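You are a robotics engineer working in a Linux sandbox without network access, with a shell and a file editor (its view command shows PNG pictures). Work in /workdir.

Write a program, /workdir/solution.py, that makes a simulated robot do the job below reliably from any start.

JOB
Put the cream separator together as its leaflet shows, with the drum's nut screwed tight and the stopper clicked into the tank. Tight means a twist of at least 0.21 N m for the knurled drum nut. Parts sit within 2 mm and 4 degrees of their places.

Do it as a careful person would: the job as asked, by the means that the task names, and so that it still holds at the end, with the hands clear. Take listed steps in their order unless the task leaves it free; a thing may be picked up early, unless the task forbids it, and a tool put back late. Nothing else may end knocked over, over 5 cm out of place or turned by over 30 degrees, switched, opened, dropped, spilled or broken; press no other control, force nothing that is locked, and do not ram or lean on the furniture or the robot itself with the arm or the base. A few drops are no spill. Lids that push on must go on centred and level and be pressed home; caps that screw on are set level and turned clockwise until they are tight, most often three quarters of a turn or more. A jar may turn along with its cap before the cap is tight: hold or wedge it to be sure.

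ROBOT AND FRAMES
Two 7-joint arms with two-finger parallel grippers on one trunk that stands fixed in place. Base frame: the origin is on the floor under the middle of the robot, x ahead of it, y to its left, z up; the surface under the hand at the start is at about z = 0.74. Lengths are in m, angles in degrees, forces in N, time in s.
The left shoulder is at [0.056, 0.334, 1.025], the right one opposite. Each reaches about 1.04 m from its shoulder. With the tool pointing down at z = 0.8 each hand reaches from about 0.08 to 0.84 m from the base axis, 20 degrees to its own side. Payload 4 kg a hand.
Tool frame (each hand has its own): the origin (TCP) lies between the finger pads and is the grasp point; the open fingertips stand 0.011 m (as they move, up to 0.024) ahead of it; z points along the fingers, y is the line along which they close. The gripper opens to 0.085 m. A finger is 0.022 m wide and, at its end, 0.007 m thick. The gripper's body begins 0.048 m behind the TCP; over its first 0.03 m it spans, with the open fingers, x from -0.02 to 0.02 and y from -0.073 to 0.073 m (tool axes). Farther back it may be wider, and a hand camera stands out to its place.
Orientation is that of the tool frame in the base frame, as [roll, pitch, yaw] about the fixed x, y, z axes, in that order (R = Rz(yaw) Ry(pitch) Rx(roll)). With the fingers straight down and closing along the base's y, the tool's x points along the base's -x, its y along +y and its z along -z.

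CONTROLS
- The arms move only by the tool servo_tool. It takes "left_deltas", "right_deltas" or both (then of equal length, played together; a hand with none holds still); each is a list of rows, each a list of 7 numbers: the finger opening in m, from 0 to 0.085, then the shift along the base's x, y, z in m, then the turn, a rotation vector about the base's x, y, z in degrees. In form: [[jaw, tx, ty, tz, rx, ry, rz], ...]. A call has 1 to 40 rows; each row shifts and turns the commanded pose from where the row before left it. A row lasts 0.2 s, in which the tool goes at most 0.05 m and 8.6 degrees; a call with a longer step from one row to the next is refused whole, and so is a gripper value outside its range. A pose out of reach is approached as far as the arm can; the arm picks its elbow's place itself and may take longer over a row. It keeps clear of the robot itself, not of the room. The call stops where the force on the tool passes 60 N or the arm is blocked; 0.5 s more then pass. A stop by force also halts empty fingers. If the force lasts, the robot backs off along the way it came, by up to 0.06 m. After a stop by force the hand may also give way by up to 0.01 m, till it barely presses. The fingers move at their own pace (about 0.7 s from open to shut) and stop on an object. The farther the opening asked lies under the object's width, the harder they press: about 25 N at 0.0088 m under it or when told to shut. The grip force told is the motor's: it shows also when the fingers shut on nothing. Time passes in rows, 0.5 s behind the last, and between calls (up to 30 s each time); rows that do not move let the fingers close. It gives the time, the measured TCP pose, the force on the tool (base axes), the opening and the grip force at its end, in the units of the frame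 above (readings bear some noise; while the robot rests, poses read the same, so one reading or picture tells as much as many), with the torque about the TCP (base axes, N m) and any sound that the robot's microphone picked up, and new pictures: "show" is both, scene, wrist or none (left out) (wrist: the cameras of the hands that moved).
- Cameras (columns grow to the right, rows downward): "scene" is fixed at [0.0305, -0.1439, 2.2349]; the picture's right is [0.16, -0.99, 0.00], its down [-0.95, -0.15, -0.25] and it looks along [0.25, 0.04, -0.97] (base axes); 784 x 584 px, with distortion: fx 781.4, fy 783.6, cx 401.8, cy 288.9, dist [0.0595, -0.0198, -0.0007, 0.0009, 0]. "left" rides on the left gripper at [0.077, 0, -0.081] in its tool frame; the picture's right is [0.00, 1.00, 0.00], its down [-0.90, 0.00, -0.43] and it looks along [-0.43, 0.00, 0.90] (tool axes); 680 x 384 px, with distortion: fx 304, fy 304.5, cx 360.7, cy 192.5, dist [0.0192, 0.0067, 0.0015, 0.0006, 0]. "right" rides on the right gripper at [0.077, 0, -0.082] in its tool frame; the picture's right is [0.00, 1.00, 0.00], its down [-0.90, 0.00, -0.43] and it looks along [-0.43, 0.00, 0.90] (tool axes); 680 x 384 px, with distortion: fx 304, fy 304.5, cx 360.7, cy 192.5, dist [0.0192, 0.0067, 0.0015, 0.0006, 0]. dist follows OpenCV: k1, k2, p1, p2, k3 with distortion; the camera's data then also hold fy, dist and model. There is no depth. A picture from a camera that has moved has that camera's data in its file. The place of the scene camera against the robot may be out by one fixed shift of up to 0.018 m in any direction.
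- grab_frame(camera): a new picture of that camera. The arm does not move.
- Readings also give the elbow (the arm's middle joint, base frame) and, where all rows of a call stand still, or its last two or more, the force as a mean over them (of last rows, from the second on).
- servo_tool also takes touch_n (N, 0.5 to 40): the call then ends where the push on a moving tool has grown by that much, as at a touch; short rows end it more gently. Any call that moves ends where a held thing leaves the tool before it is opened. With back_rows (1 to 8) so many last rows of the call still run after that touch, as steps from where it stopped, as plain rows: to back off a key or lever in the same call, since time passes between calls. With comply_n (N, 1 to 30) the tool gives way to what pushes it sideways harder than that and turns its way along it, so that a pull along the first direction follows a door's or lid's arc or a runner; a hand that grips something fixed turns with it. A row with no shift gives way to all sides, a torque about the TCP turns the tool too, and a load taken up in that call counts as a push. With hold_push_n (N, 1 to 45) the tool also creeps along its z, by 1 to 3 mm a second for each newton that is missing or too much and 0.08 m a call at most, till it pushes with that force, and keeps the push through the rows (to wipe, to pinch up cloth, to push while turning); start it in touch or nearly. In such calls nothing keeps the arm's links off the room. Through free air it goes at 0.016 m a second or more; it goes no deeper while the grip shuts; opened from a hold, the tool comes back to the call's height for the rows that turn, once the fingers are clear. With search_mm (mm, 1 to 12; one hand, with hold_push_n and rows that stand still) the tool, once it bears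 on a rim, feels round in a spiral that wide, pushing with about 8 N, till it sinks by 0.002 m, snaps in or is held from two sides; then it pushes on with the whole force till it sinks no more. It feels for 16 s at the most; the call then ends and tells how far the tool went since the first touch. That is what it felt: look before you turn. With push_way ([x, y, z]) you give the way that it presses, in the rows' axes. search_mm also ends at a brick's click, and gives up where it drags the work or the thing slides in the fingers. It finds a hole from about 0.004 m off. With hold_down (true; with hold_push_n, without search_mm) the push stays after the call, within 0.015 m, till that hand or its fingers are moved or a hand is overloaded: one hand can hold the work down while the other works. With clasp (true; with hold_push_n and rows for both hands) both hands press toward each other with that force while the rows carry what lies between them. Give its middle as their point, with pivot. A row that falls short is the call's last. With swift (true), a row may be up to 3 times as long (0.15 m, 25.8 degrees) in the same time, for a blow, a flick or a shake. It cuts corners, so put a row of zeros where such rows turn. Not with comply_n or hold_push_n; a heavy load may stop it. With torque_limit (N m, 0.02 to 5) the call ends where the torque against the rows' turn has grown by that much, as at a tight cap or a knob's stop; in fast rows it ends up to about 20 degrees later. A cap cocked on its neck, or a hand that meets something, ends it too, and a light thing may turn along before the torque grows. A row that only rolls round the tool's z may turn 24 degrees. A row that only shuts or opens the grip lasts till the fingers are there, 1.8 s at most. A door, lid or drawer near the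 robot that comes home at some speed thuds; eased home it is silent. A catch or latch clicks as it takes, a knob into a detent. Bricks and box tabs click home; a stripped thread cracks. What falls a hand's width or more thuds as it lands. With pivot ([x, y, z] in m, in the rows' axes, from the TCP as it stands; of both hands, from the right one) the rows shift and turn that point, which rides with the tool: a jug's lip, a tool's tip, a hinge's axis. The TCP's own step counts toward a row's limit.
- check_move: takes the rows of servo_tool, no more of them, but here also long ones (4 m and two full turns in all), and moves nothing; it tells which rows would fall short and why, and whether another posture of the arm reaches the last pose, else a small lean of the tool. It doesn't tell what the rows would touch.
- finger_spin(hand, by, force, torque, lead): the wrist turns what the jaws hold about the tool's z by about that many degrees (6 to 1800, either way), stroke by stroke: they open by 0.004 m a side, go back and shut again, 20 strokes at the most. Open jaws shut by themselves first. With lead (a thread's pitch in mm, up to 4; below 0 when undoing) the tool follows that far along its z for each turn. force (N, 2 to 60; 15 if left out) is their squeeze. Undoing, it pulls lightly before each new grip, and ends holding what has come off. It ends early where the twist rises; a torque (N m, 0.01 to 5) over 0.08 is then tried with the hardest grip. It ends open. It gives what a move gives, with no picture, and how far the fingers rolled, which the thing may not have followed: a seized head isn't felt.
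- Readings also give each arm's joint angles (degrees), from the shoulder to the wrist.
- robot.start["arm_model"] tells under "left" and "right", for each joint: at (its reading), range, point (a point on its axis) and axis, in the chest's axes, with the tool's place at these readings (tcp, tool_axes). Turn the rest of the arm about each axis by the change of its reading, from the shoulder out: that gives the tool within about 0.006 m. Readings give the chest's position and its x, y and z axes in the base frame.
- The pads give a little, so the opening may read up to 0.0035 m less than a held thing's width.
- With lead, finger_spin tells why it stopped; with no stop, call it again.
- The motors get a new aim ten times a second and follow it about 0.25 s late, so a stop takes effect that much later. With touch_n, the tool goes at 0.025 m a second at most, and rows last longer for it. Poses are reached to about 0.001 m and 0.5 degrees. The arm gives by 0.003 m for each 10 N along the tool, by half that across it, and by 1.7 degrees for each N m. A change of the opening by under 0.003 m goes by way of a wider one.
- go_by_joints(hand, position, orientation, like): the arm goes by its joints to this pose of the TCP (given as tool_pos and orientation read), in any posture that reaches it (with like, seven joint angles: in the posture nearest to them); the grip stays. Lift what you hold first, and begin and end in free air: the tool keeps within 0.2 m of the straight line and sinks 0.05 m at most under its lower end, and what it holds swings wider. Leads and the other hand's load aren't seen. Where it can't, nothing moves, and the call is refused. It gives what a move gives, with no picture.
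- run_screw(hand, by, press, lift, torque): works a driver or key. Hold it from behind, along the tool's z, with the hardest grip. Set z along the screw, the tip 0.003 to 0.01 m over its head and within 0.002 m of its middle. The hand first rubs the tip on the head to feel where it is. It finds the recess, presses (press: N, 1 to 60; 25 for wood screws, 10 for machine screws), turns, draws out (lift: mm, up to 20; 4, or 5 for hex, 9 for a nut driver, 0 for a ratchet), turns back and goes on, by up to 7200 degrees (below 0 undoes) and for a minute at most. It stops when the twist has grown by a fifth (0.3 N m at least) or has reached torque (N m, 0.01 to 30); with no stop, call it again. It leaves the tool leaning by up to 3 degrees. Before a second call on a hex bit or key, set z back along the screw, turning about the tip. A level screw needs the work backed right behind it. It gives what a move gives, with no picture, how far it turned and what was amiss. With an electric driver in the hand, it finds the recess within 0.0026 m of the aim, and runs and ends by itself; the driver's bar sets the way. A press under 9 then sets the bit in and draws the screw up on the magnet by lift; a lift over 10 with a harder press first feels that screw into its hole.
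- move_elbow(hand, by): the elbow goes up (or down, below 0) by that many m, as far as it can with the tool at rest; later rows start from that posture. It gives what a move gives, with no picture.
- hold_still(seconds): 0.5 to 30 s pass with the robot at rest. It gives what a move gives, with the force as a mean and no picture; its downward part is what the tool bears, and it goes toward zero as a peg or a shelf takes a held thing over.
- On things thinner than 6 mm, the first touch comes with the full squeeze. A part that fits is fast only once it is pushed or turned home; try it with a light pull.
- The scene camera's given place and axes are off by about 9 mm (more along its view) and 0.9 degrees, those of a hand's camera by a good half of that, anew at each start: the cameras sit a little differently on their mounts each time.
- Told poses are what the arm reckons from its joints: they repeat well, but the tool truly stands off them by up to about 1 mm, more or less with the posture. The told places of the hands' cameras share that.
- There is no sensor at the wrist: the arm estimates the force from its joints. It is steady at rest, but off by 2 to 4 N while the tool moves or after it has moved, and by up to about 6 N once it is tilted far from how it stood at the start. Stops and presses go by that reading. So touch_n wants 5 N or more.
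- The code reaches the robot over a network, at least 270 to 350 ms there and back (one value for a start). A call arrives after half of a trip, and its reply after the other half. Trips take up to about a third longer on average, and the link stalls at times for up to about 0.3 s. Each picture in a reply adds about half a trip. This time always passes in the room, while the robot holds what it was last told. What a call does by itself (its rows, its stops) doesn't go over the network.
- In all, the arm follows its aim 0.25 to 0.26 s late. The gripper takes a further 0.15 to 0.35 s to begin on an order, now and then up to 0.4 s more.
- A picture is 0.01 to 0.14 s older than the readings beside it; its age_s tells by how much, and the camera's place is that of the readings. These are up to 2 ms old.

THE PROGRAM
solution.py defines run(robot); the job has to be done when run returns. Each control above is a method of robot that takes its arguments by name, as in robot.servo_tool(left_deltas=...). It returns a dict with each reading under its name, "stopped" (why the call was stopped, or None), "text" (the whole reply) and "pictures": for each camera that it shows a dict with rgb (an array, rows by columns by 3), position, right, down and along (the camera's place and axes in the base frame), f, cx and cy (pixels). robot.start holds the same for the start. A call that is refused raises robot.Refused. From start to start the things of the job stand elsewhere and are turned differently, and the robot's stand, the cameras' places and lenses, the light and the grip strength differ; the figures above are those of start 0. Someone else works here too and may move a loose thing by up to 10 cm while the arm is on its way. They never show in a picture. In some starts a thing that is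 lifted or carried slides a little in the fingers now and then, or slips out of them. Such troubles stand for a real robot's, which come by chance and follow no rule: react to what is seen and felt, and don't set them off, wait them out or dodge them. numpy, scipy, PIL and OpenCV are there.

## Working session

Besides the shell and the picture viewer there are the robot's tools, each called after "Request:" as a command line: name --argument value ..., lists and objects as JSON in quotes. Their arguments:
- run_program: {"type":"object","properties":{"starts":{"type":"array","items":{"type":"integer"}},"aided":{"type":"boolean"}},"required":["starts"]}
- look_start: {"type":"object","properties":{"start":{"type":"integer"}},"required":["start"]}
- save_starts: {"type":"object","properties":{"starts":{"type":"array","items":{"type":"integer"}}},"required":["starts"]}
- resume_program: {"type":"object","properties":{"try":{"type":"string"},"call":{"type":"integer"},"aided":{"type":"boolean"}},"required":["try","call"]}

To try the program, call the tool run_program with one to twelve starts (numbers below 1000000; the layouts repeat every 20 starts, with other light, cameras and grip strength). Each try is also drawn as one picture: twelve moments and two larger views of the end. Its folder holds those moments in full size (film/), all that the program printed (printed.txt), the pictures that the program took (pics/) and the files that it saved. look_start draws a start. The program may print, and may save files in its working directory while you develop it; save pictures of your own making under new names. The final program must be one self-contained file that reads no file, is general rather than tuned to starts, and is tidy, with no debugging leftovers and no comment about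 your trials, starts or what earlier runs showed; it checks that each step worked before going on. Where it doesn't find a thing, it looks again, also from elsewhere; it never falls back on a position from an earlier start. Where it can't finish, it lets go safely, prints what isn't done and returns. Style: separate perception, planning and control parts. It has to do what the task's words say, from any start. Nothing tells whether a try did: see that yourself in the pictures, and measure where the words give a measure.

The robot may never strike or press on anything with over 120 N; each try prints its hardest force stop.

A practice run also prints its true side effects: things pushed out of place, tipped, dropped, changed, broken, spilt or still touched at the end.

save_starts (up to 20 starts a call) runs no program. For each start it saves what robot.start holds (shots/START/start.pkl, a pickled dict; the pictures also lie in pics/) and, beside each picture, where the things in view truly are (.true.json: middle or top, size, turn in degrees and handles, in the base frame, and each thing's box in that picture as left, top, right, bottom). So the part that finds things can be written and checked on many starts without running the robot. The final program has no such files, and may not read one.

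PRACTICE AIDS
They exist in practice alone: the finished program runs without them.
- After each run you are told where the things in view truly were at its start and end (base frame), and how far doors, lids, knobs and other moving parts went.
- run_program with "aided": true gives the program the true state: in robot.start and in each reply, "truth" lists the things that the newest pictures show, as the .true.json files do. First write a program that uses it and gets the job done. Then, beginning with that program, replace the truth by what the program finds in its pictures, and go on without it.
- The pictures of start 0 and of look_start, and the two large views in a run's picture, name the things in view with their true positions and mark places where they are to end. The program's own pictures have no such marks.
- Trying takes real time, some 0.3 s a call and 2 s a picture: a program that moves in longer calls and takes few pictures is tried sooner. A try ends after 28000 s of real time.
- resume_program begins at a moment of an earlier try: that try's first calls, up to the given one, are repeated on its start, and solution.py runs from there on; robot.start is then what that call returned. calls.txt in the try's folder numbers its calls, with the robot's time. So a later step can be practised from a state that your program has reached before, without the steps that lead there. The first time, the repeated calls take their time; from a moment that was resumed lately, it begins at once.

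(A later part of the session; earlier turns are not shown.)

View /workdir/v/m.png

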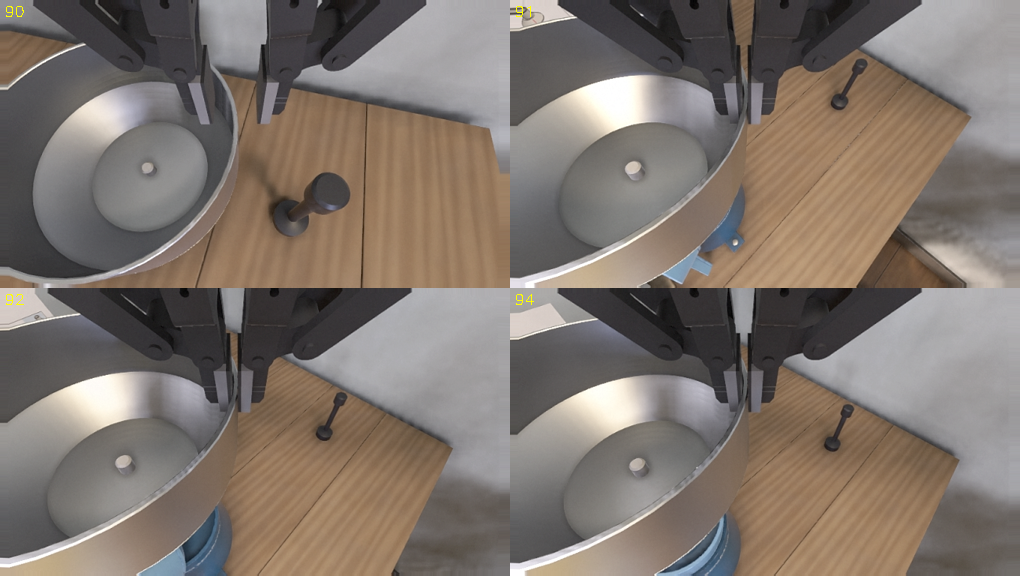

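```bash
cd /workdir; wc -l src/*.py; cat src/80_job.py
```

```text
   77 src/00_head.py
  127 src/10_parts.py
  127 src/20_view.py
  136 src/30_fit.py
   75 src/40_find.py
  181 src/42_scan.py
   53 src/44_track.py
   99 src/46_fallen.py
  111 src/50_kin.py
   92 src/55_world.py
  320 src/60_plan.py
   33 src/65_views.py
  100 src/70_arm.py
  371 src/80_job.py
 1902 total


# ----------------------------------------------------------------------------------------------
# Control: the job
# ----------------------------------------------------------------------------------------------

SEARCH_ORDER = (TANK, BLUE, YELLOW, CHAMBER, RING, FLOAT, NUT, STOPPER, HOOD, BASE, PARTING, DISC)
NUT_PITCH, NUT_TWIST = 1.5, 0.33
ATTEMPTS = 12


class Job:
    """`arm` is the working arm, `part` the body that it works on, and `fast` tells that this is screwed or clicked in."""

    def __init__(self, robot):
        self.arms = [Arm(robot, side) for side in SIDES]
        self.arm, self.world, self.part, self.fast = self.arms[0], None, None, False

    # Moving about

    def travel(self, goal, look=True):
        """Takes the working arm to the goal by a clear route, and gives the view from there."""
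        arm, world = self.arm, self.world
        balls, bodies, pace = hand_balls(max(arm.jaw, arm.width)), world.obstacles(), 0.045
        if arm.held:
            balls, bodies = np.vstack([balls, load_balls(arm.held)]), world.obstacles(self.part)
            pace = 0.025 if arm.held.shape is TANK else 0.035
        bodies += [Body(IDLE_HAND, other.pose.p) for other in self.arms if other is not arm]
        drifted = abs(arm.q[2] - arm.kinematics.swivel) > 30 and not arm.held
        poses = None if drifted else route(arm.kinematics, arm.q, world.room, bodies, balls, arm.aim, goal, pace)
        if not poses:
            arm.swing(arm.aim)
            poses = route(arm.kinematics, arm.q, world.room, bodies, balls, arm.aim, goal, pace)
        if not poses:
            raise Setback("there is no clear way for the hand")
        arrived = arm.follow([*poses, goal], show="wrist") if look else arm.follow(poses)
        self.check_grip()
        if not arrived:
            raise Setback("the hand was stopped on its way")
        return arm.view() if look else None

    def use(self, arm):
        """Makes this the working arm, with the other one parked."""
        if arm is not self.arm and not parked(self.arm):
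            self.travel(parking(self.arm.sign), look=False)
        self.arm = arm

    def check_grip(self):
        arm = self.arm
        if arm.held and arm.width < arm.grip.shut + 0.0007:
            self.note(Body(self.part.shape, at_height(arm.load.middle, TABLE)))
            arm.held = None
            raise Setback("it has slipped out of the fingers")
        if arm.held and not arm.grip.holds(arm.width):
            raise Setback("it sits badly in the fingers")

    # Looking

    def survey(self):
        """Calibrates both cameras on the housing, and finds the room and the parts."""
        seen = {arm: [arm.view()] for arm in self.arms}
        for views in seen.values():
            learn_table(views[0])
        housing = spot_housing([views[0] for views in seen.values()])
        self.arms[1].swing(parking(self.arms[1].sign))
        self.arm.swing(overviews(self.arm)[0])
        for arm, views in seen.items():
            for again in (False, True):
                views += [arm.look(pose) for pose in overviews(arm, again)]
                if not housing or housing.match < CLOSE_MATCH:
                    housing = spot_housing(views[1:])
                if housing:
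                    views += [arm.look(pose) for pose in housing_views(arm, housing, again)]
                    housing = calibrate(views, housing)
                if housing and housing.match > GOOD_MATCH:
                    break
            else:
                raise Unfinished("the housing wasn't found")
            arm.axis = housing.p
            views.append(arm.look(parking(arm.sign)))
        views = [view for views in seen.values() for view in views]
        housing = aim_lugs(replace(housing, p=np.mean([arm.axis for arm in self.arms], 0)), views)
        room, loose = Room(views), []
        for shape in SEARCH_ORDER:
            loose += find(shape, views, room.tiles(), [housing, *loose], sum(step.shape is shape for step in STEPS))
        self.world = build_world(room, housing, loose)
        for shape in SEARCH_ORDER:
            while sum(body.shape is shape for body in loose) < sum(step.shape is shape for step in STEPS):
                loose.append(self.search(shape))

    def views_from(self, arm, poses):
        """The views from those of the poses that the arm gets to."""
        self.use(arm)
        arm.jaw, views = OPEN, []
        for pose in poses:
            with suppress(Setback):
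                views.append(self.travel(pose))
        return views

    def look_around(self, target, distance, count):
        """Views of the target from several sides, by the working arm if it reaches."""
        views = []
        for arm in sorted(self.arms, key=lambda arm: arm is not self.arm):
            if len(views) < 2 and (poses := views_around(arm, self.world, target, distance, count)):
                views += self.views_from(arm, poses)
        return views

    def lookouts(self, near):
        """Sets of views with the squares that they cover: about that place, if there is one, then of the whole table."""
        if near is not None:
            top = self.world.top
            target = at_height(near, top[2] - 0.04 if level_distance(near, top) < 0.08 else TABLE + 0.02)
            yield self.look_around(target, 0.24, 3), near, 0.22
        for again in (False, True):
            arms = sorted(self.arms, key=lambda arm: arm is not self.arm)
            yield [view for arm in arms for view in self.views_from(arm, overviews(arm, again))], (0.6, 0), 0.55

    def search(self, shape, near=None, guesses=()):
        """Finds a part wherever and however it lies, and measures it from close by."""
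        world, others = self.world, self.world.others(self.part)
        for views, centre, half_width in self.lookouts(near):
            if rough := find_fallen(shape, views, world, others, centre, half_width, guesses):
                if body := measure(rough, self.look_around(rough.middle, 0.11 + shape.span, 3) or views, world, others):
                    return body
        raise Unfinished(f"the {shape.name} wasn't found")

    def note(self, body):
        """Records a new pose of the part being worked on."""
        self.part.p, self.part.R = body.p, body.R

    # Handling one part

    def reach(self, plan):
        """Brings the open hand over the part and looks; tells whether the part lies as the plan has it."""
        body = self.part
        self.use(plan.arm)
        self.arm.grip, self.arm.jaw = plan.grip, plan.grip.opening
        seen = refind(body, [self.travel(carrier(plan.held, body).shifted(HOVER * UP))], self.world.others(body))
        if not seen:
            raise Setback("it isn't where it was")
        moved = np.linalg.norm(seen.p - body.p) > 0.005
        self.note(seen)
        return not moved

    def grasp(self, plan):
        arm, grasp = self.arm, carrier(plan.held, self.part)
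        arm.trim(grasp.shifted(HOVER * UP))
        if arm.feel((grasp.p[2] - arm.pose.p[2]) * UP, pace=0.005) and arm.pose.p[2] > grasp.p[2] + 0.002:
            raise Setback("the fingers met something on their way down")
        arm.trim(grasp)
        arm.set_jaw(plan.grip.shut)
        if not plan.grip.holds(arm.width):
            raise Setback("the fingers didn't close on it")
        arm.held, arm.taken_at, self.fast = plan.held, grasp, False

    def lift(self):
        """Raises the held part; a nut on the spindle is undone first."""
        arm = self.arm
        if self.part.shape is NUT and level_distance(self.part.p, arm.axis) < 0.004:
            arm.spin(-1800, lead=-NUT_PITCH)
            if not arm.stopped:
                arm.spin(-900, lead=-NUT_PITCH)
            arm.set_jaw(arm.grip.shut)
        arm.move(arm.aim.shifted(HOVER * UP), pace=0.012)
        self.check_grip()

    def see_held(self, view):
        """Takes over how the view shows the part in the fingers."""
        arm = self.arm
        self.check_grip()
        seen = find_held(arm.load, view, arm.pose.p + arm.grip.ahead * arm.pose.R[:, 2], arm.grip.swing)
        if seen.match < CLOSE_MATCH:
            raise Setback("it isn't seen in the fingers")
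        arm.held = in_hand(seen, arm.pose)

    def align(self, target):
        """Brings the held part to the target, and looks again after any large correction."""
        arm = self.arm
        for _ in range(4):
            before, goal = arm.load, carrier(arm.held, target)
            arm.trim(goal)
            if not arm.near(goal, 0.002):
                break
            if np.linalg.norm(before.p - target.p) < 0.003 and angle_between(before.R[:, 2], target.R[:, 2]) < 2:
                return
            self.see_held(arm.look())
        raise Setback("it can't be held level over its place")

    def lower(self, target, step, feel_about):
        """Lets the held part down until it bears; tells whether it is deep enough."""
        arm = self.arm

        def height():
            return arm.load.p[2] - target.p[2]

        def sink():
            arm.feel(-(height() + 0.005) * UP, pace=0.003)
            self.check_grip()

        sink()
        resting = step.slack + 0.008 * (step.shape is BASE)
        if feel_about and height() > resting:
            arm.follow([arm.aim] * 3, hold_push_n=8, search_mm=4, push_way=[0, 0, -1])
            sink()
        if step.shape is BASE and height() < resting:
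            for _ in range(round(step.spin / 24)):
                if height() > step.slack:
                    self.twist(24, 6, push=6)
        self.check_grip()
        return height() < step.slack

    def twist(self, degrees, rows, push):
        """Turns the held part clockwise about its axis while pressing it down."""
        arm, load = self.arm, carried(self.arm.held, self.arm.aim)
        poses = [carrier(arm.held, replace(load, R=turn("z", -degrees * (i + 1) / rows) @ load.R)) for i in range(rows)]
        arm.follow(poses, hold_push_n=push, push_way=[0, 0, -1])

    def bring(self, plan):
        """Carries the held part over its target and lets it down there.

        A cone disc that meets the post tips up on that side, which tells where to shift it. Other parts feel about.
        """
        arm, over, step = self.arm, plan.over, plan.step
        view = self.travel(carrier(arm.held, over))
        self.see_held(view)
        if step in STEPS and step.shape in (DISC, PARTING):
            over = over_the_post(over, view, self.world.stack, arm.load)
        for attempt in range(4):
            self.align(over)
            arm.sounds.clear()
            if self.lower(plan.target, step, feel_about=attempt > 0 and step.shape not in (DISC, RING)):
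                return
            self.see_held(arm.look(arm.aim.shifted((over.p[2] - arm.load.p[2]) * UP), pace=0.015))
            if step.shape is DISC and arm.load.tilt > 2:
                over = replace(over, p=over.p - 0.001 * unit(arm.load.R[:, 2] * [1, 1, 0]))
        raise Setback("it doesn't go down to its place")

    def screw_down(self, plan):
        """Starts the nut on its thread, then turns it until the twist stops it twice running."""
        arm, stops = self.arm, 0
        self.twist(plan.step.spin, 19, push=4)
        centre = at_height(plan.target.p, carrier(arm.held, plan.target).p[2])
        self.note(plan.target)
        arm.held = None
        arm.set_jaw(plan.grip.opening)
        for turns in range(12):
            lead = max(0.0025, 0.008 - turns * NUT_PITCH * MM)
            arm.trim(Pose(centre + lead * UP, tool_axes(split_turn(arm.pose.R)[0])))
            arm.spin(360, force=15, torque=NUT_TWIST, lead=NUT_PITCH)
            stops = stops + 1 if arm.stopped else 0
            if stops == 2:
                return
        raise Setback("it doesn't get tight")

    def click_in(self):
        """Presses the stopper until it has been heard to snap, or sits home under a firm push."""
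        for force in (15, 25, 35):
            if not any("snap" in sound or "click" in sound for sound in self.arm.sounds):
                self.arm.feel(-0.012 * UP, pace=0.002, force=force)

    def put(self, plan):
        """Sets the gripped part at its target, makes it fast if the step wants that, and lets go."""
        arm, clicks = self.arm, plan.step is STEPS[-1]
        arm.sounds.clear()
        if not (clicks and in_place(self.part, plan.target)):
            self.lift()
            self.bring(plan)
        if plan.step.screwed:
            self.screw_down(plan)
        if clicks:
            self.click_in()
        self.note(plan.target)
        arm.held, self.fast = None, plan.step in STEPS
        arm.set_jaw(plan.grip.opening)

    def check_set_down(self, target):
        """Draws the hand back and looks whether the part is at its target."""
        arm, others = self.arm, self.world.others(self.part)
        views = [arm.look(arm.aim.shifted(HOVER * UP), pace=0.02)]
        seen = find_set_down(target, views, others)
        unsure = target.shape.lines.size and not shows_channel(seen, views, others)
        if unsure or seen.match < GOOD_MATCH or not in_place(seen, target):
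            views += self.look_around(target.world(target.shape.height * UP), 0.12, 2)
            seen = find_set_down(target, views, others)
        if seen.match < FAIR_MATCH or not in_place(seen, target):
            raise Setback("it isn't seen in its place")

    def let_go(self):
        """Puts a held part back where it was taken, and lifts the open hand clear."""
        arm = self.arm
        if arm.held:
            with suppress(Setback):
                self.travel(arm.taken_at.shifted(HOVER * UP), look=False)
        if arm.held:
            arm.feel(-(arm.load.bottom - TABLE + 0.01) * UP, pace=0.004)
            self.note(arm.load)
            arm.held = None
        if arm.jaw < OPEN:
            arm.set_jaw(arm.grip.opening)
            arm.move(arm.aim.shifted(HOVER * UP), pace=0.02)

    def move_part(self, body, planner, guesses=()):
        """Moves the part for as long as the planner has a plan; after a setback it finds the part anew."""
        self.part, self.fast, unsure = body, False, False
        for _ in range(ATTEMPTS):
            try:
                if unsure:
                    self.let_go()
                    self.note(self.search(body.shape, body.middle, guesses))
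                plan, unsure = planner(), False
                if not plan:
                    return
                if plan.step in STEPS:
                    plan.target.p = at_height(plan.arm.axis, plan.target.p[2])
                if self.reach(plan):
                    self.grasp(plan)
                    self.put(plan)
                    unsure = plan.target.tilt > 1
                    if not unsure:
                        self.check_set_down(plan.target)
            except Setback as setback:
                print(f"{body.shape.name}: {setback}; trying again")
                unsure = True
        raise Unfinished(f"the {body.shape.name} couldn't be put in its place")

    # The steps

    def make_room(self, body):
        """Sets a part aside if its step would be hard or barred from where it lies."""
        def planner():
            return set_aside(self.arms, self.world, body) if hardship(self.arms, self.world, body) > HARD else None

        self.move_part(body, planner)

    def do_step(self, step):
        world = self.world
        body = next(body for body in world.loose if body.shape is step.shape)
        seat = seat_of(step, world.stack[0])
        if step.shape is BLUE:
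            for other in [other for other in world.loose if other.shape in (FLOAT, STOPPER)]:
                self.make_room(other)

        def planner():
            if in_place(body, seat) and (self.fast or step.shape not in (NUT, STOPPER)):
                return None
            if plan := next_move(self.arms, world, body, step):
                return plan
            raise Unfinished(f"there is no way to take the {body.shape.name}")

        self.move_part(body, planner, [seat])
        world.loose.remove(body)
        world.stack.append(seat)

    def finish(self):
        """Leaves nothing in the hand, and the hand clear."""
        if self.world:
            self.let_go()
            with suppress(Setback):
                self.travel(parking(self.arm.sign), look=False)


def run(robot):
    job = Job(robot)
    try:
        job.survey()
        for step in STEPS:
            job.do_step(step)
    except (Unfinished, Setback, robot.Refused) as reason:
        done = len(job.world.stack) - 1 if job.world else 0
        print(f"Stopped: {reason}. Not done: {', '.join(step.shape.name for step in STEPS[done:])}.")
    job.finish()
```

```bash
cd /workdir; cat src/60_plan.py src/55_world.py
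```

```text
# ----------------------------------------------------------------------------------------------
# Planning: grips, steps and routes
# ----------------------------------------------------------------------------------------------

class Unfinished(Exception):
    """The job can't be taken further."""


@dataclass
class Grip:
    """How a part is taken, in m and degrees.

    The pads touch `height` above its foot and `ahead` of the TCP, and the fingertips stay above `lowest`. With a
    `wall`, its wall at that radius is pinched; else the whole of it. It may `swing` that far between the pads.
    """
    height: float
    ahead: float
    lowest: float
    opening: float
    shut: float
    width: float
    swing: float
    leans: tuple
    wall: float = 0.0

    def holds(self, width):
        return -min(0.003, 0.6 * self.width) < width - self.width < 0.004


SLIGHT = (0, -10, 10, -18, 18)
WIDE = (0, -15, 15, -25, 25, -35, 35)
WIDEST = (*WIDE, -45, 45, -55, 55)
GRIPS = {
    BASE: Grip(0.071, 0.005, 0.04, 0.042, 0.0, 0.0156, 45, SLIGHT),
    RING: Grip(0.0025, 0.0105, -0.007, 0.085, 0.066, 0.0718, 45, SLIGHT),
    DISC: Grip(0.001, 0.013, -0.008, 0.075, 0.048, 0.0562, 45, SLIGHT),
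    PARTING: Grip(0.025, 0.015, 0.014, 0.046, 0.0, 0.0239, 9, SLIGHT),
    HOOD: Grip(0.0495, 0.0145, 0.038, 0.058, 0.0, 0.0331, 21, SLIGHT),
    NUT: Grip(0.0075, 0.018, 0.0015, 0.05, 0.0, 0.0285, 6, SLIGHT),
    BLUE: Grip(0.034, 0.016, 0.0245, 0.02, 0.0, 0.0049, 21, WIDE, wall=0.06),
    YELLOW: Grip(0.033, 0.013, 0.018, 0.02, 0.0, 0.0049, 21, WIDE, wall=0.06),
    CHAMBER: Grip(0.031, 0.013, 0.016, 0.02, 0.0, 0.0049, 21, WIDE, wall=0.06),
    FLOAT: Grip(0.021, 0.017, 0.0135, 0.034, 0.0, 0.0141, 3, WIDEST),
    TANK: Grip(0.081, 0.005, 0.055, 0.024, 0.0, 0.0019, 21, WIDE, wall=0.0885),
    STOPPER: Grip(0.107, 0.006, 0.07, 0.045, 0.0, 0.0198, 21, WIDEST),
}
ACROSS = {
    FLOAT: Grip(0.007, 0.012, -0.02, 0.066, 0.036, 0.0435, 30, SLIGHT),
    HOOD: Grip(0.016, 0.008, -0.02, 0.085, 0.0, 0.0725, 21, SLIGHT),
}


def grip_for(body):
    """A part that lies on its head is taken across its body."""
    return ACROSS[body.shape] if body.shape in ACROSS and body.tilt > 125 else GRIPS[body.shape]


@dataclass(eq=False)
class Step:
    """Where a part goes, as heights of its foot above the table: at its seat, and clear of the stack.

    It may be let go `slack` above the seat; `yaw` counts from the housing's, and `spin` is a clockwise turn at the seat.
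    """
    shape: Shape
    seat: float
    clear: float
    slack: float = 0.003
    yaw: float = None
    spin: float = 0.0
    screwed: bool = False


STEPS = [
    Step(BASE, 0.075, 0.115, slack=0.004, spin=120),
    Step(RING, 0.0887, 0.178, slack=0.028),
    *(Step(DISC, 0.096 + 0.0035 * i, 0.176, slack=0.015) for i in range(5)),
    Step(PARTING, 0.1135, 0.176, slack=0.008),
    Step(HOOD, 0.094, 0.178, slack=0.008),
    Step(NUT, 0.151, 0.18, slack=0.0115, spin=150, screwed=True),
    Step(BLUE, 0.088, 0.178, yaw=135),
    Step(YELLOW, 0.123, 0.178, yaw=225),
    Step(CHAMBER, 0.161, 0.188),
    Step(FLOAT, 0.172, 0.222),
    Step(TANK, 0.197, 0.224),
    Step(STOPPER, 0.208, 0.312),
]
HOVER = 0.06
HARD = 4.0
YAWS = np.arange(0, 360, 15.0)
LEVELS = (0.93, 0.99, 1.05, 1.11, 1.17)


def seat_of(step, housing):
    return Body(step.shape, at_height(housing.p, TABLE + step.seat), turn("z", housing.yaw + (step.yaw or 0)))


def hold(shape, grip, lean, side, yaw):
    """The part in the frame of a tool that grips it at this lean, side and yaw of its own axes."""
    R = tool_axes(yaw, lean)
    dip = (finger_tip(grip.width) - grip.ahead) * -R[2, 2] + 0.011 * abs(R[2, 0])
    contact = side * grip.wall * R[:, 1] + max(grip.height, grip.lowest + dip) * UP
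    return in_hand(Body(shape, np.zeros(3)), Pose(contact - grip.ahead * R[:, 2], R))


def off_the_ground(held, grip, body, ground):
    """The hold with the tool raised until the fingertips just brush what the body lies on."""
    pose, half = carrier(held, body), grip.width / 2 + 0.007
    tips = pose.p + box_corners((-0.011, -half, finger_tip(grip.width)), (0.011, half, finger_tip(grip.width))) @ pose.R.T
    return in_hand(body, pose.shifted(max(0, (ground.level(tips) - tips[:, 2]).max() - 0.0008) * UP))


def grips_well(held, grip, body):
    """The fingers must close nearly level and have the body on their pads; the rest of the hand must miss it."""
    x, _, z = held.world(grip.height * UP)
    axes, balls = carrier(held, body).R, hand_balls(grip.opening)[PAD_BALLS:]
    on_pads = abs(x) < 0.008 and z < finger_tip(grip.width) - 0.001
    off_channel = not body.shape.blocks.size or held.R[:, 0] @ unit(held.p * [0, 1, 0]) > -0.75
    from_above = abs(axes[2, 1]) < 0.2 and axes[2, 2] < -0.3
    return on_pads and off_channel and from_above and (held.gap(balls[:, :3]) - balls[:, 3]).min() > -0.004


def tipped(target, lean, yaw):
    """The target, tipped by as much of the lean as the hand can't take up over the table; let go, it falls upright."""
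    R = rotvec_matrix(np.radians(lean - np.clip(lean, -60, 45)) * target.R @ heading(yaw + 90)) @ target.R
    return replace(target, R=R, p=target.p + (target.p[2] - replace(target, R=R).bottom) * UP)


@dataclass
class Plan:
    """The arm and grip that move a part, the part's pose in the hand, and where and by which step it goes."""
    arm: object
    grip: Grip
    held: Body
    target: Body
    step: Step
    cost: float

    @property
    def over(self):
        """The part's pose over its target, clear of what is there."""
        return replace(self.target, p=self.target.p + (self.step.clear - self.step.seat) * UP)


def parking(side):
    return Pose(np.array([0.38, 0.36 if side > 0 else -0.31, 1.1]), tool_axes(side * 100))


def parked(arm):
    return np.linalg.norm(arm.aim.p - parking(arm.sign).p) < 0.01


def strain(arm, room, poses, balls, bodies):
    """What each pose costs (inf where it can't be taken), and the wrist's roll in it."""
    q, margin = arm.kinematics.inverse(poses)
    margin = np.minimum(margin, q[:, 3] - 10)
    gap = clearance(poses, balls, [room, Body(IDLE_HAND, parking(-arm.sign).p), *bodies])
    gap = np.minimum(gap, room.gap(arm.kinematics.forward(q)[2][:, 3]) - 0.06)
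    cost = 4 * np.maximum(0, 1 - gap / 0.025) ** 2 + 3 * np.maximum(0, 1 - margin / 32) ** 2
    return np.where((gap > 0.001) & (margin > 5), cost, np.inf), q[:, 6]


def station_costs(arm, world, grip, stations, place, bodies):
    """The cost of each column of tool poses; the pads may come close to what is under or against the part at its place."""
    balls = hand_balls(grip.opening)
    pads = np.vstack([balls[:PAD_BALLS], hand_balls(grip.width)[:PAD_BALLS]])
    under = [body for body in bodies if level_distance(body.p, place.middle) < 0.02]
    beside = [body for body in bodies if body not in under]
    against = [body for body in beside if body.gap(place.world(place.shape.skin)).min() < 0.004]
    costs, rolls = [], []
    for poses in stations:
        cost, roll = strain(arm, world.room, poses, balls, [body for body in beside if body not in against])
        free = clearance(poses, balls[PAD_BALLS:], [world.ground, *against]) > 0.002
        free &= clearance(poses, pads, [world.ground, *against]) > -0.0015
        free &= clearance(poses, balls[PAD_BALLS:], [world.ground, *under]) > -0.004
        costs.append(np.where(free, cost, np.inf))
        rolls.append(roll)
    return np.where(np.ptp(rolls, axis=0) < 180, np.max(costs, 0), np.inf), rolls[0]


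def plans(arms, world, body, target, step):
    """The ways to take the body and put it at the target, the best first."""
    shape, grip, toppled = body.shape, grip_for(body), body.tilt > 20 and step not in STEPS
    leans = (0,) if step.screwed else range(-135, 136, 15) if toppled else grip.leans
    holds = {key: hold(shape, grip, *key) for key in product(leans, (-1, 1) if grip.wall else (1,), YAWS)}
    ends = {key: tipped(target, key[0], key[2]) if toppled and target.tilt < 1 else target for key in holds}
    takes = {key: off_the_ground(held, grip, body, world.ground) for key, held in holds.items()}
    takes = {key: held for key, held in takes.items() if grips_well(held, grip, body)
             and ends[key].tilt - target.tilt < 0.85 * np.degrees(np.arctan2(2 * shape.radius, shape.height))}
    if not takes:
        return []
    alike = 2 if step.yaw is None else 3
    puts = [key for key in holds if key[:alike] in {taken[:alike] for taken in takes}]
    lifts = [[carrier(held, body).shifted(z * UP) for held in takes.values()] for z in (0, HOVER / 2, HOVER)]
    heights = [(0.6 * step.slack, 0), (step.clear - step.seat, 0), *((0.6 * step.slack, s * step.spin) for s in (0.5, 1) if step.spin)]
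    drops = [[carrier(holds[key], replace(ends[key], R=turn("z", -spin) @ ends[key].R)).shifted(z * UP) for key in puts]
             for z, spin in heights]
    found = []
    for arm in arms:
        take, take_roll = station_costs(arm, world, grip, lifts, body, world.others(body))
        put, put_roll = station_costs(arm, world, grip, drops, target, world.others(body))
        for (key, held), pose, cost, roll in zip(takes.items(), lifts[0], take, take_roll):
            costs = np.where([other[:alike] == key[:alike] for other in puts], put + np.abs(put_roll - roll) / 200, np.inf)
            best = puts[costs.argmin()]
            cost += costs.min() + abs(roll - arm.q[6]) / 400 + 0.7 * parked(arm)
            cost += (pose.lean + drops[0][costs.argmin()].lean + 2 * (ends[key].tilt - target.tilt)) / 50
            if np.isfinite(cost):
                found.append(Plan(arm, grip, held, replace(ends[best], R=ends[best].R @ turn("z", best[2] - key[2])), step, cost))
    return sorted(found, key=lambda plan: plan.cost)


def stretch(start, goal, sweep, pace):
    """Poses from start to goal, eased in and out, at most `pace` and 8 degrees apart."""
    angle = np.hypot(sweep, np.degrees(np.linalg.norm(split_turn(goal.R)[1] - split_turn(start.R)[1])))
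    count = int(np.ceil(max(np.linalg.norm(goal.p - start.p) / pace, angle / 8.0, 0.5)))
    steps = np.ones(count) if count < 2 else np.r_[0.5, np.ones(count - 1), 0.5]
    return between(start, goal, sweep, np.cumsum(steps) / count)


def route(kinematics, q, room, obstacles, balls, start, goal, pace):
    """The shortest way from start to goal that keeps clear and that the arm can follow, or None.

    It rises from the start, crosses over, by a hub to one side if need be, and sinks to the goal.
    """
    sweep = kinematics.sweep(q, start, goal)
    margins = np.minimum(0.02, 0.8 * gaps([start, goal], balls, obstacles).min(0) - 0.002)

    def usable(poses):
        good = (kinematics.inverse(poses)[1] > 2) & (gaps(poses, balls, obstacles) >= margins).all(1)
        return [pose for pose, ok in zip(poses, good) if ok]

    def leg(a, b, step):
        return stretch(a, b, 0.0 if a.R is b.R else sweep, step)

    @cache
    def clear(a, b):
        return (gaps(leg(a, b, 0.015), balls, obstacles) >= margins).all()

    rises, sinks = ([end, *usable([end.lifted_to(max(z, end.p[2] + 0.03)) for z in LEVELS])] for end in (start, goal))
    hubs = usable([Pose(at_height((start.p + goal.p) / 2 + shift, z), R)
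                   for shift, z, R in product(grid(0.14, 0.14), LEVELS, (start.R, goal.R))])
    ways = [list(dict.fromkeys([start, a, *hub, b, goal]))
            for a, b, hub in product(rises, sinks, [[], *([hub] for hub in hubs)])]
    ways.sort(key=lambda way: sum(np.linalg.norm(b.p - a.p) + 0.04 for a, b in zip(way, way[1:])))
    for way in islice((way for way in ways if all(clear(a, b) for a, b in zip(way, way[1:]))), 25):
        poses = [pose for a, b in zip(way, way[1:]) for pose in leg(a, b, pace)]
        if kinematics.follows(q, poses, room):
            return poses
    return None


def choose(arms, world, body, target, step):
    """The best plan whose carry has a route, or None."""
    for plan in plans(arms, world, body, target, step)[:12]:
        start, goal = carrier(plan.held, body).shifted(HOVER * UP), carrier(plan.held, plan.over)
        balls = np.vstack([hand_balls(plan.grip.width), load_balls(plan.held)])
        kinematics = plan.arm.kinematics
        if route(kinematics, kinematics.inverse([start])[0][0], world.room, world.obstacles(body), balls, start, goal, 0.045):
            return plan
    return None


def world_at(world, index):
    """The world as it will be when the step of that index begins."""
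    stack, loose = list(world.stack), list(world.loose)
    for step in STEPS[len(stack) - 1:index]:
        loose.remove(next(body for body in loose if body.shape is step.shape))
        stack.append(seat_of(step, stack[0]))
    return replace(world, stack=stack, loose=loose)


def hardship(arms, world, body):
    """What the body's step will cost from where it lies; inf if the stack will then hit or cover it."""
    index = next(i for i, step in enumerate(STEPS) if step.shape is body.shape and i >= len(world.stack) - 1)
    later = world_at(world, index)
    outside = load_balls(body)[:, :3]
    if any(part.gap(outside).min() < 0.008 for part in later.stack[len(world.stack):]):
        return np.inf
    plan = choose(arms, later, body, seat_of(STEPS[index], later.stack[0]), STEPS[index])
    return plan.cost if plan else np.inf


def ways_aside(arms, world, body, turns):
    """Plans that put the body on free table in one of these orientations, each with the world and body as they then are."""
    shape, room = body.shape, world.room
    spots = grid(0.3, 0.02) + [0.6, -0.16, TABLE]
    spots = spots[spots[:, 0] > world.front + 0.01]
    spots = spots[room.bare(spots[:, None] + grid(shape.radius + 0.01, 0.01)).all(1)]
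    space = np.min([room.gap(spots + 0.02 * UP), level_distance(spots, world.stack[0].p) - 0.12, world.ground.board_gap(spots),
                    *(other.gap(spots + 0.015 * UP) for other in world.others(body))], 0) - shape.radius
    merit = np.minimum(space, 0.1) - 0.1 * level_distance(spots, np.array([0.5, -0.24, 0]))
    for spot, R in product(spots[space > 0.025][np.argsort(-merit[space > 0.025])][:12:3], turns):
        target = Body(shape, np.zeros(3), R)
        target.p = spot - at_height(target.middle, target.bottom)
        step = Step(shape, 0.0, 0.04, slack=0.012, yaw=0.0 if len(turns) > 1 else None)
        outside = load_balls(target)[:, :3] + 0.005 * UP
        if min(other.gap(outside).min() for other in (room, *world.others(body))) > 0.015:
            if plan := choose(arms, world, body, target, step):
                yield plan, replace(world, loose=[target if other is body else other for other in world.loose]), target


def set_aside(arms, world, body):
    """A plan that stands the body on free table, from where its own step is easy; or None."""
    turns = [turn("z", yaw) for yaw in ((225, 270, 180, 315, 135, 0, 90, 45) if body.shape.blocks.size else (0,))]
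    return next((plan for plan, *then in ways_aside(arms, world, body, turns) if hardship(arms, *then) < HARD), None)


def lay_aside(arms, world, body):
    """A plan that moves a toppled body, just as it lies, to where it can be stood up; or None."""
    turns = [turn("z", yaw - azimuth(body.R[:, 2])) @ body.R for yaw in (135, 180, 90, 225, 45, 270, 0, 315)]
    return next((plan for plan, *then in ways_aside(arms, world, body, turns) if set_aside(arms, *then)), None)


def next_move(arms, world, body, step):
    """The plan that takes the body to its seat or, where that is hard, to a better place first; or None."""
    plan = choose(arms, world, body, seat_of(step, world.stack[0]), step)
    if not plan or plan.cost > HARD:
        plan = set_aside(arms, world, body) or plan
    return plan or (lay_aside(arms, world, body) if body.tilt > 20 else None)


# ----------------------------------------------------------------------------------------------
# Planning: what is in the way
# ----------------------------------------------------------------------------------------------

IDLE_HAND = Shape("idle hand", "black", [(0, 450), (100, 450), (100, 60), (55, -20), (0, -20)])
PAD_BALLS = 12


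def in_hand(body, pose):
    """The body in the frame of a tool at that pose."""
    return replace(body, p=(body.p - pose.p) @ pose.R, R=pose.R.T @ body.R)


def carried(held, pose):
    """Where a held body is with the tool at that pose."""
    return replace(held, p=pose.p + pose.R @ held.p, R=pose.R @ held.R)


def carrier(held, body):
    """The tool pose that puts a held body at this one's pose."""
    R = body.R @ held.R.T
    return Pose(body.p - R @ held.p, R)


def hand_balls(jaw):
    """Balls (x, y, z, radius in the tool frame) that cover the hand; those of the pads come first."""
    half, tip = jaw / 2, finger_tip(jaw)
    pads = [(x, s * (half + 0.004), tip - z, 0.006) for x in (-0.005, 0.005) for s in (-1, 1) for z in (0.006, 0.017, 0.028)]
    links = [(0, s * (half + y), tip - z, 0.014) for s in (-1, 1) for y, z in ((0.008, 0.044), (0.019, 0.056))]
    palm = [(0, y * max(0.03, half + 0.011), -0.069, 0.021) for y in (-1, -0.5, 0, 0.5, 1)]
    wrist = [(0, -0.015, -0.1, 0.04), (0, 0.015, -0.1, 0.04), *((0, 0, -z, 0.05) for z in (0.14, 0.18, 0.22, 0.26, 0.31))]
    cameras = [(0.083, 0, -0.094, 0.026), (0.05, 0, -0.11, 0.025), *((0.06, y, -0.17, 0.03) for y in (-0.022, 0.022))]
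    return np.array(pads + links + palm + wrist + cameras)


def load_balls(held):
    """Points, as balls in the tool frame, that cover a held body."""
    shape = held.shape
    ways = heading(np.linspace(0, 360, max(8, int(shape.radius / 0.002)), endpoint=False))
    outer = [(r, z) for r, z in shape.section if r >= shape.section[shape.section[:, 1] <= z + MM, 0].max() - MM]
    points = [shape.spread(int(3000 * shape.span))[0], *(r * ways + z * UP for r, z in outer if r)]
    points += [low + box_corners((0, 0, 0), (1, 1, 1)) * (high - low) * [share, 1, 1]
               for low, high in shape.blocks for share in np.linspace(0.2, 1, 5)]
    return np.pad(held.world(np.vstack(points)), ((0, 0), (0, 1)))


def gaps(poses, balls, obstacles):
    """For each tool pose and each obstacle, its least gap (0.05 m at most) from the balls."""
    R, p = np.array([pose.R for pose in poses]), np.array([pose.p for pose in poses])
    points = (balls[:, :3] @ R.transpose(0, 2, 1) + p[:, None]).reshape(-1, 3)
    radii = np.tile(balls[:, 3], len(poses))
    found = np.full((len(obstacles), len(points)), 0.05)
    for gap, obstacle in zip(found, obstacles):
        near = np.ones(len(points), bool)
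        if isinstance(obstacle, Body):
            near = np.linalg.norm(points - obstacle.middle, axis=1) < obstacle.shape.span + 0.05 + radii
        if near.any():
            gap[near] = np.minimum(0.05, obstacle.gap(points[near]) - radii[near])
    return found.reshape(len(obstacles), len(poses), -1).min(2).T


def clearance(poses, balls, obstacles):
    return gaps(poses, balls, obstacles).min(1)


@dataclass
class World:
    """The room, the ground, the stack from the housing up, the loose parts, and the nearest x sure to be table."""
    room: Room
    ground: Ground
    stack: list
    loose: list
    front: float

    @property
    def top(self):
        """The middle of the stack's top."""
        return max((body.world(body.shape.height * UP) for body in self.stack), key=lambda point: point[2])

    def others(self, body=None):
        return [other for other in self.stack + self.loose if other is not body]

    def obstacles(self, body=None):
        return [self.room, self.ground, *self.others(body)]


def build_world(room, housing, loose):
    room.free([housing, *loose])
    ground = Ground([body for body in loose if body.shape in (DISC, PARTING)])
    return World(room, ground, [housing], loose, min(body.p[0] for body in loose))
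```

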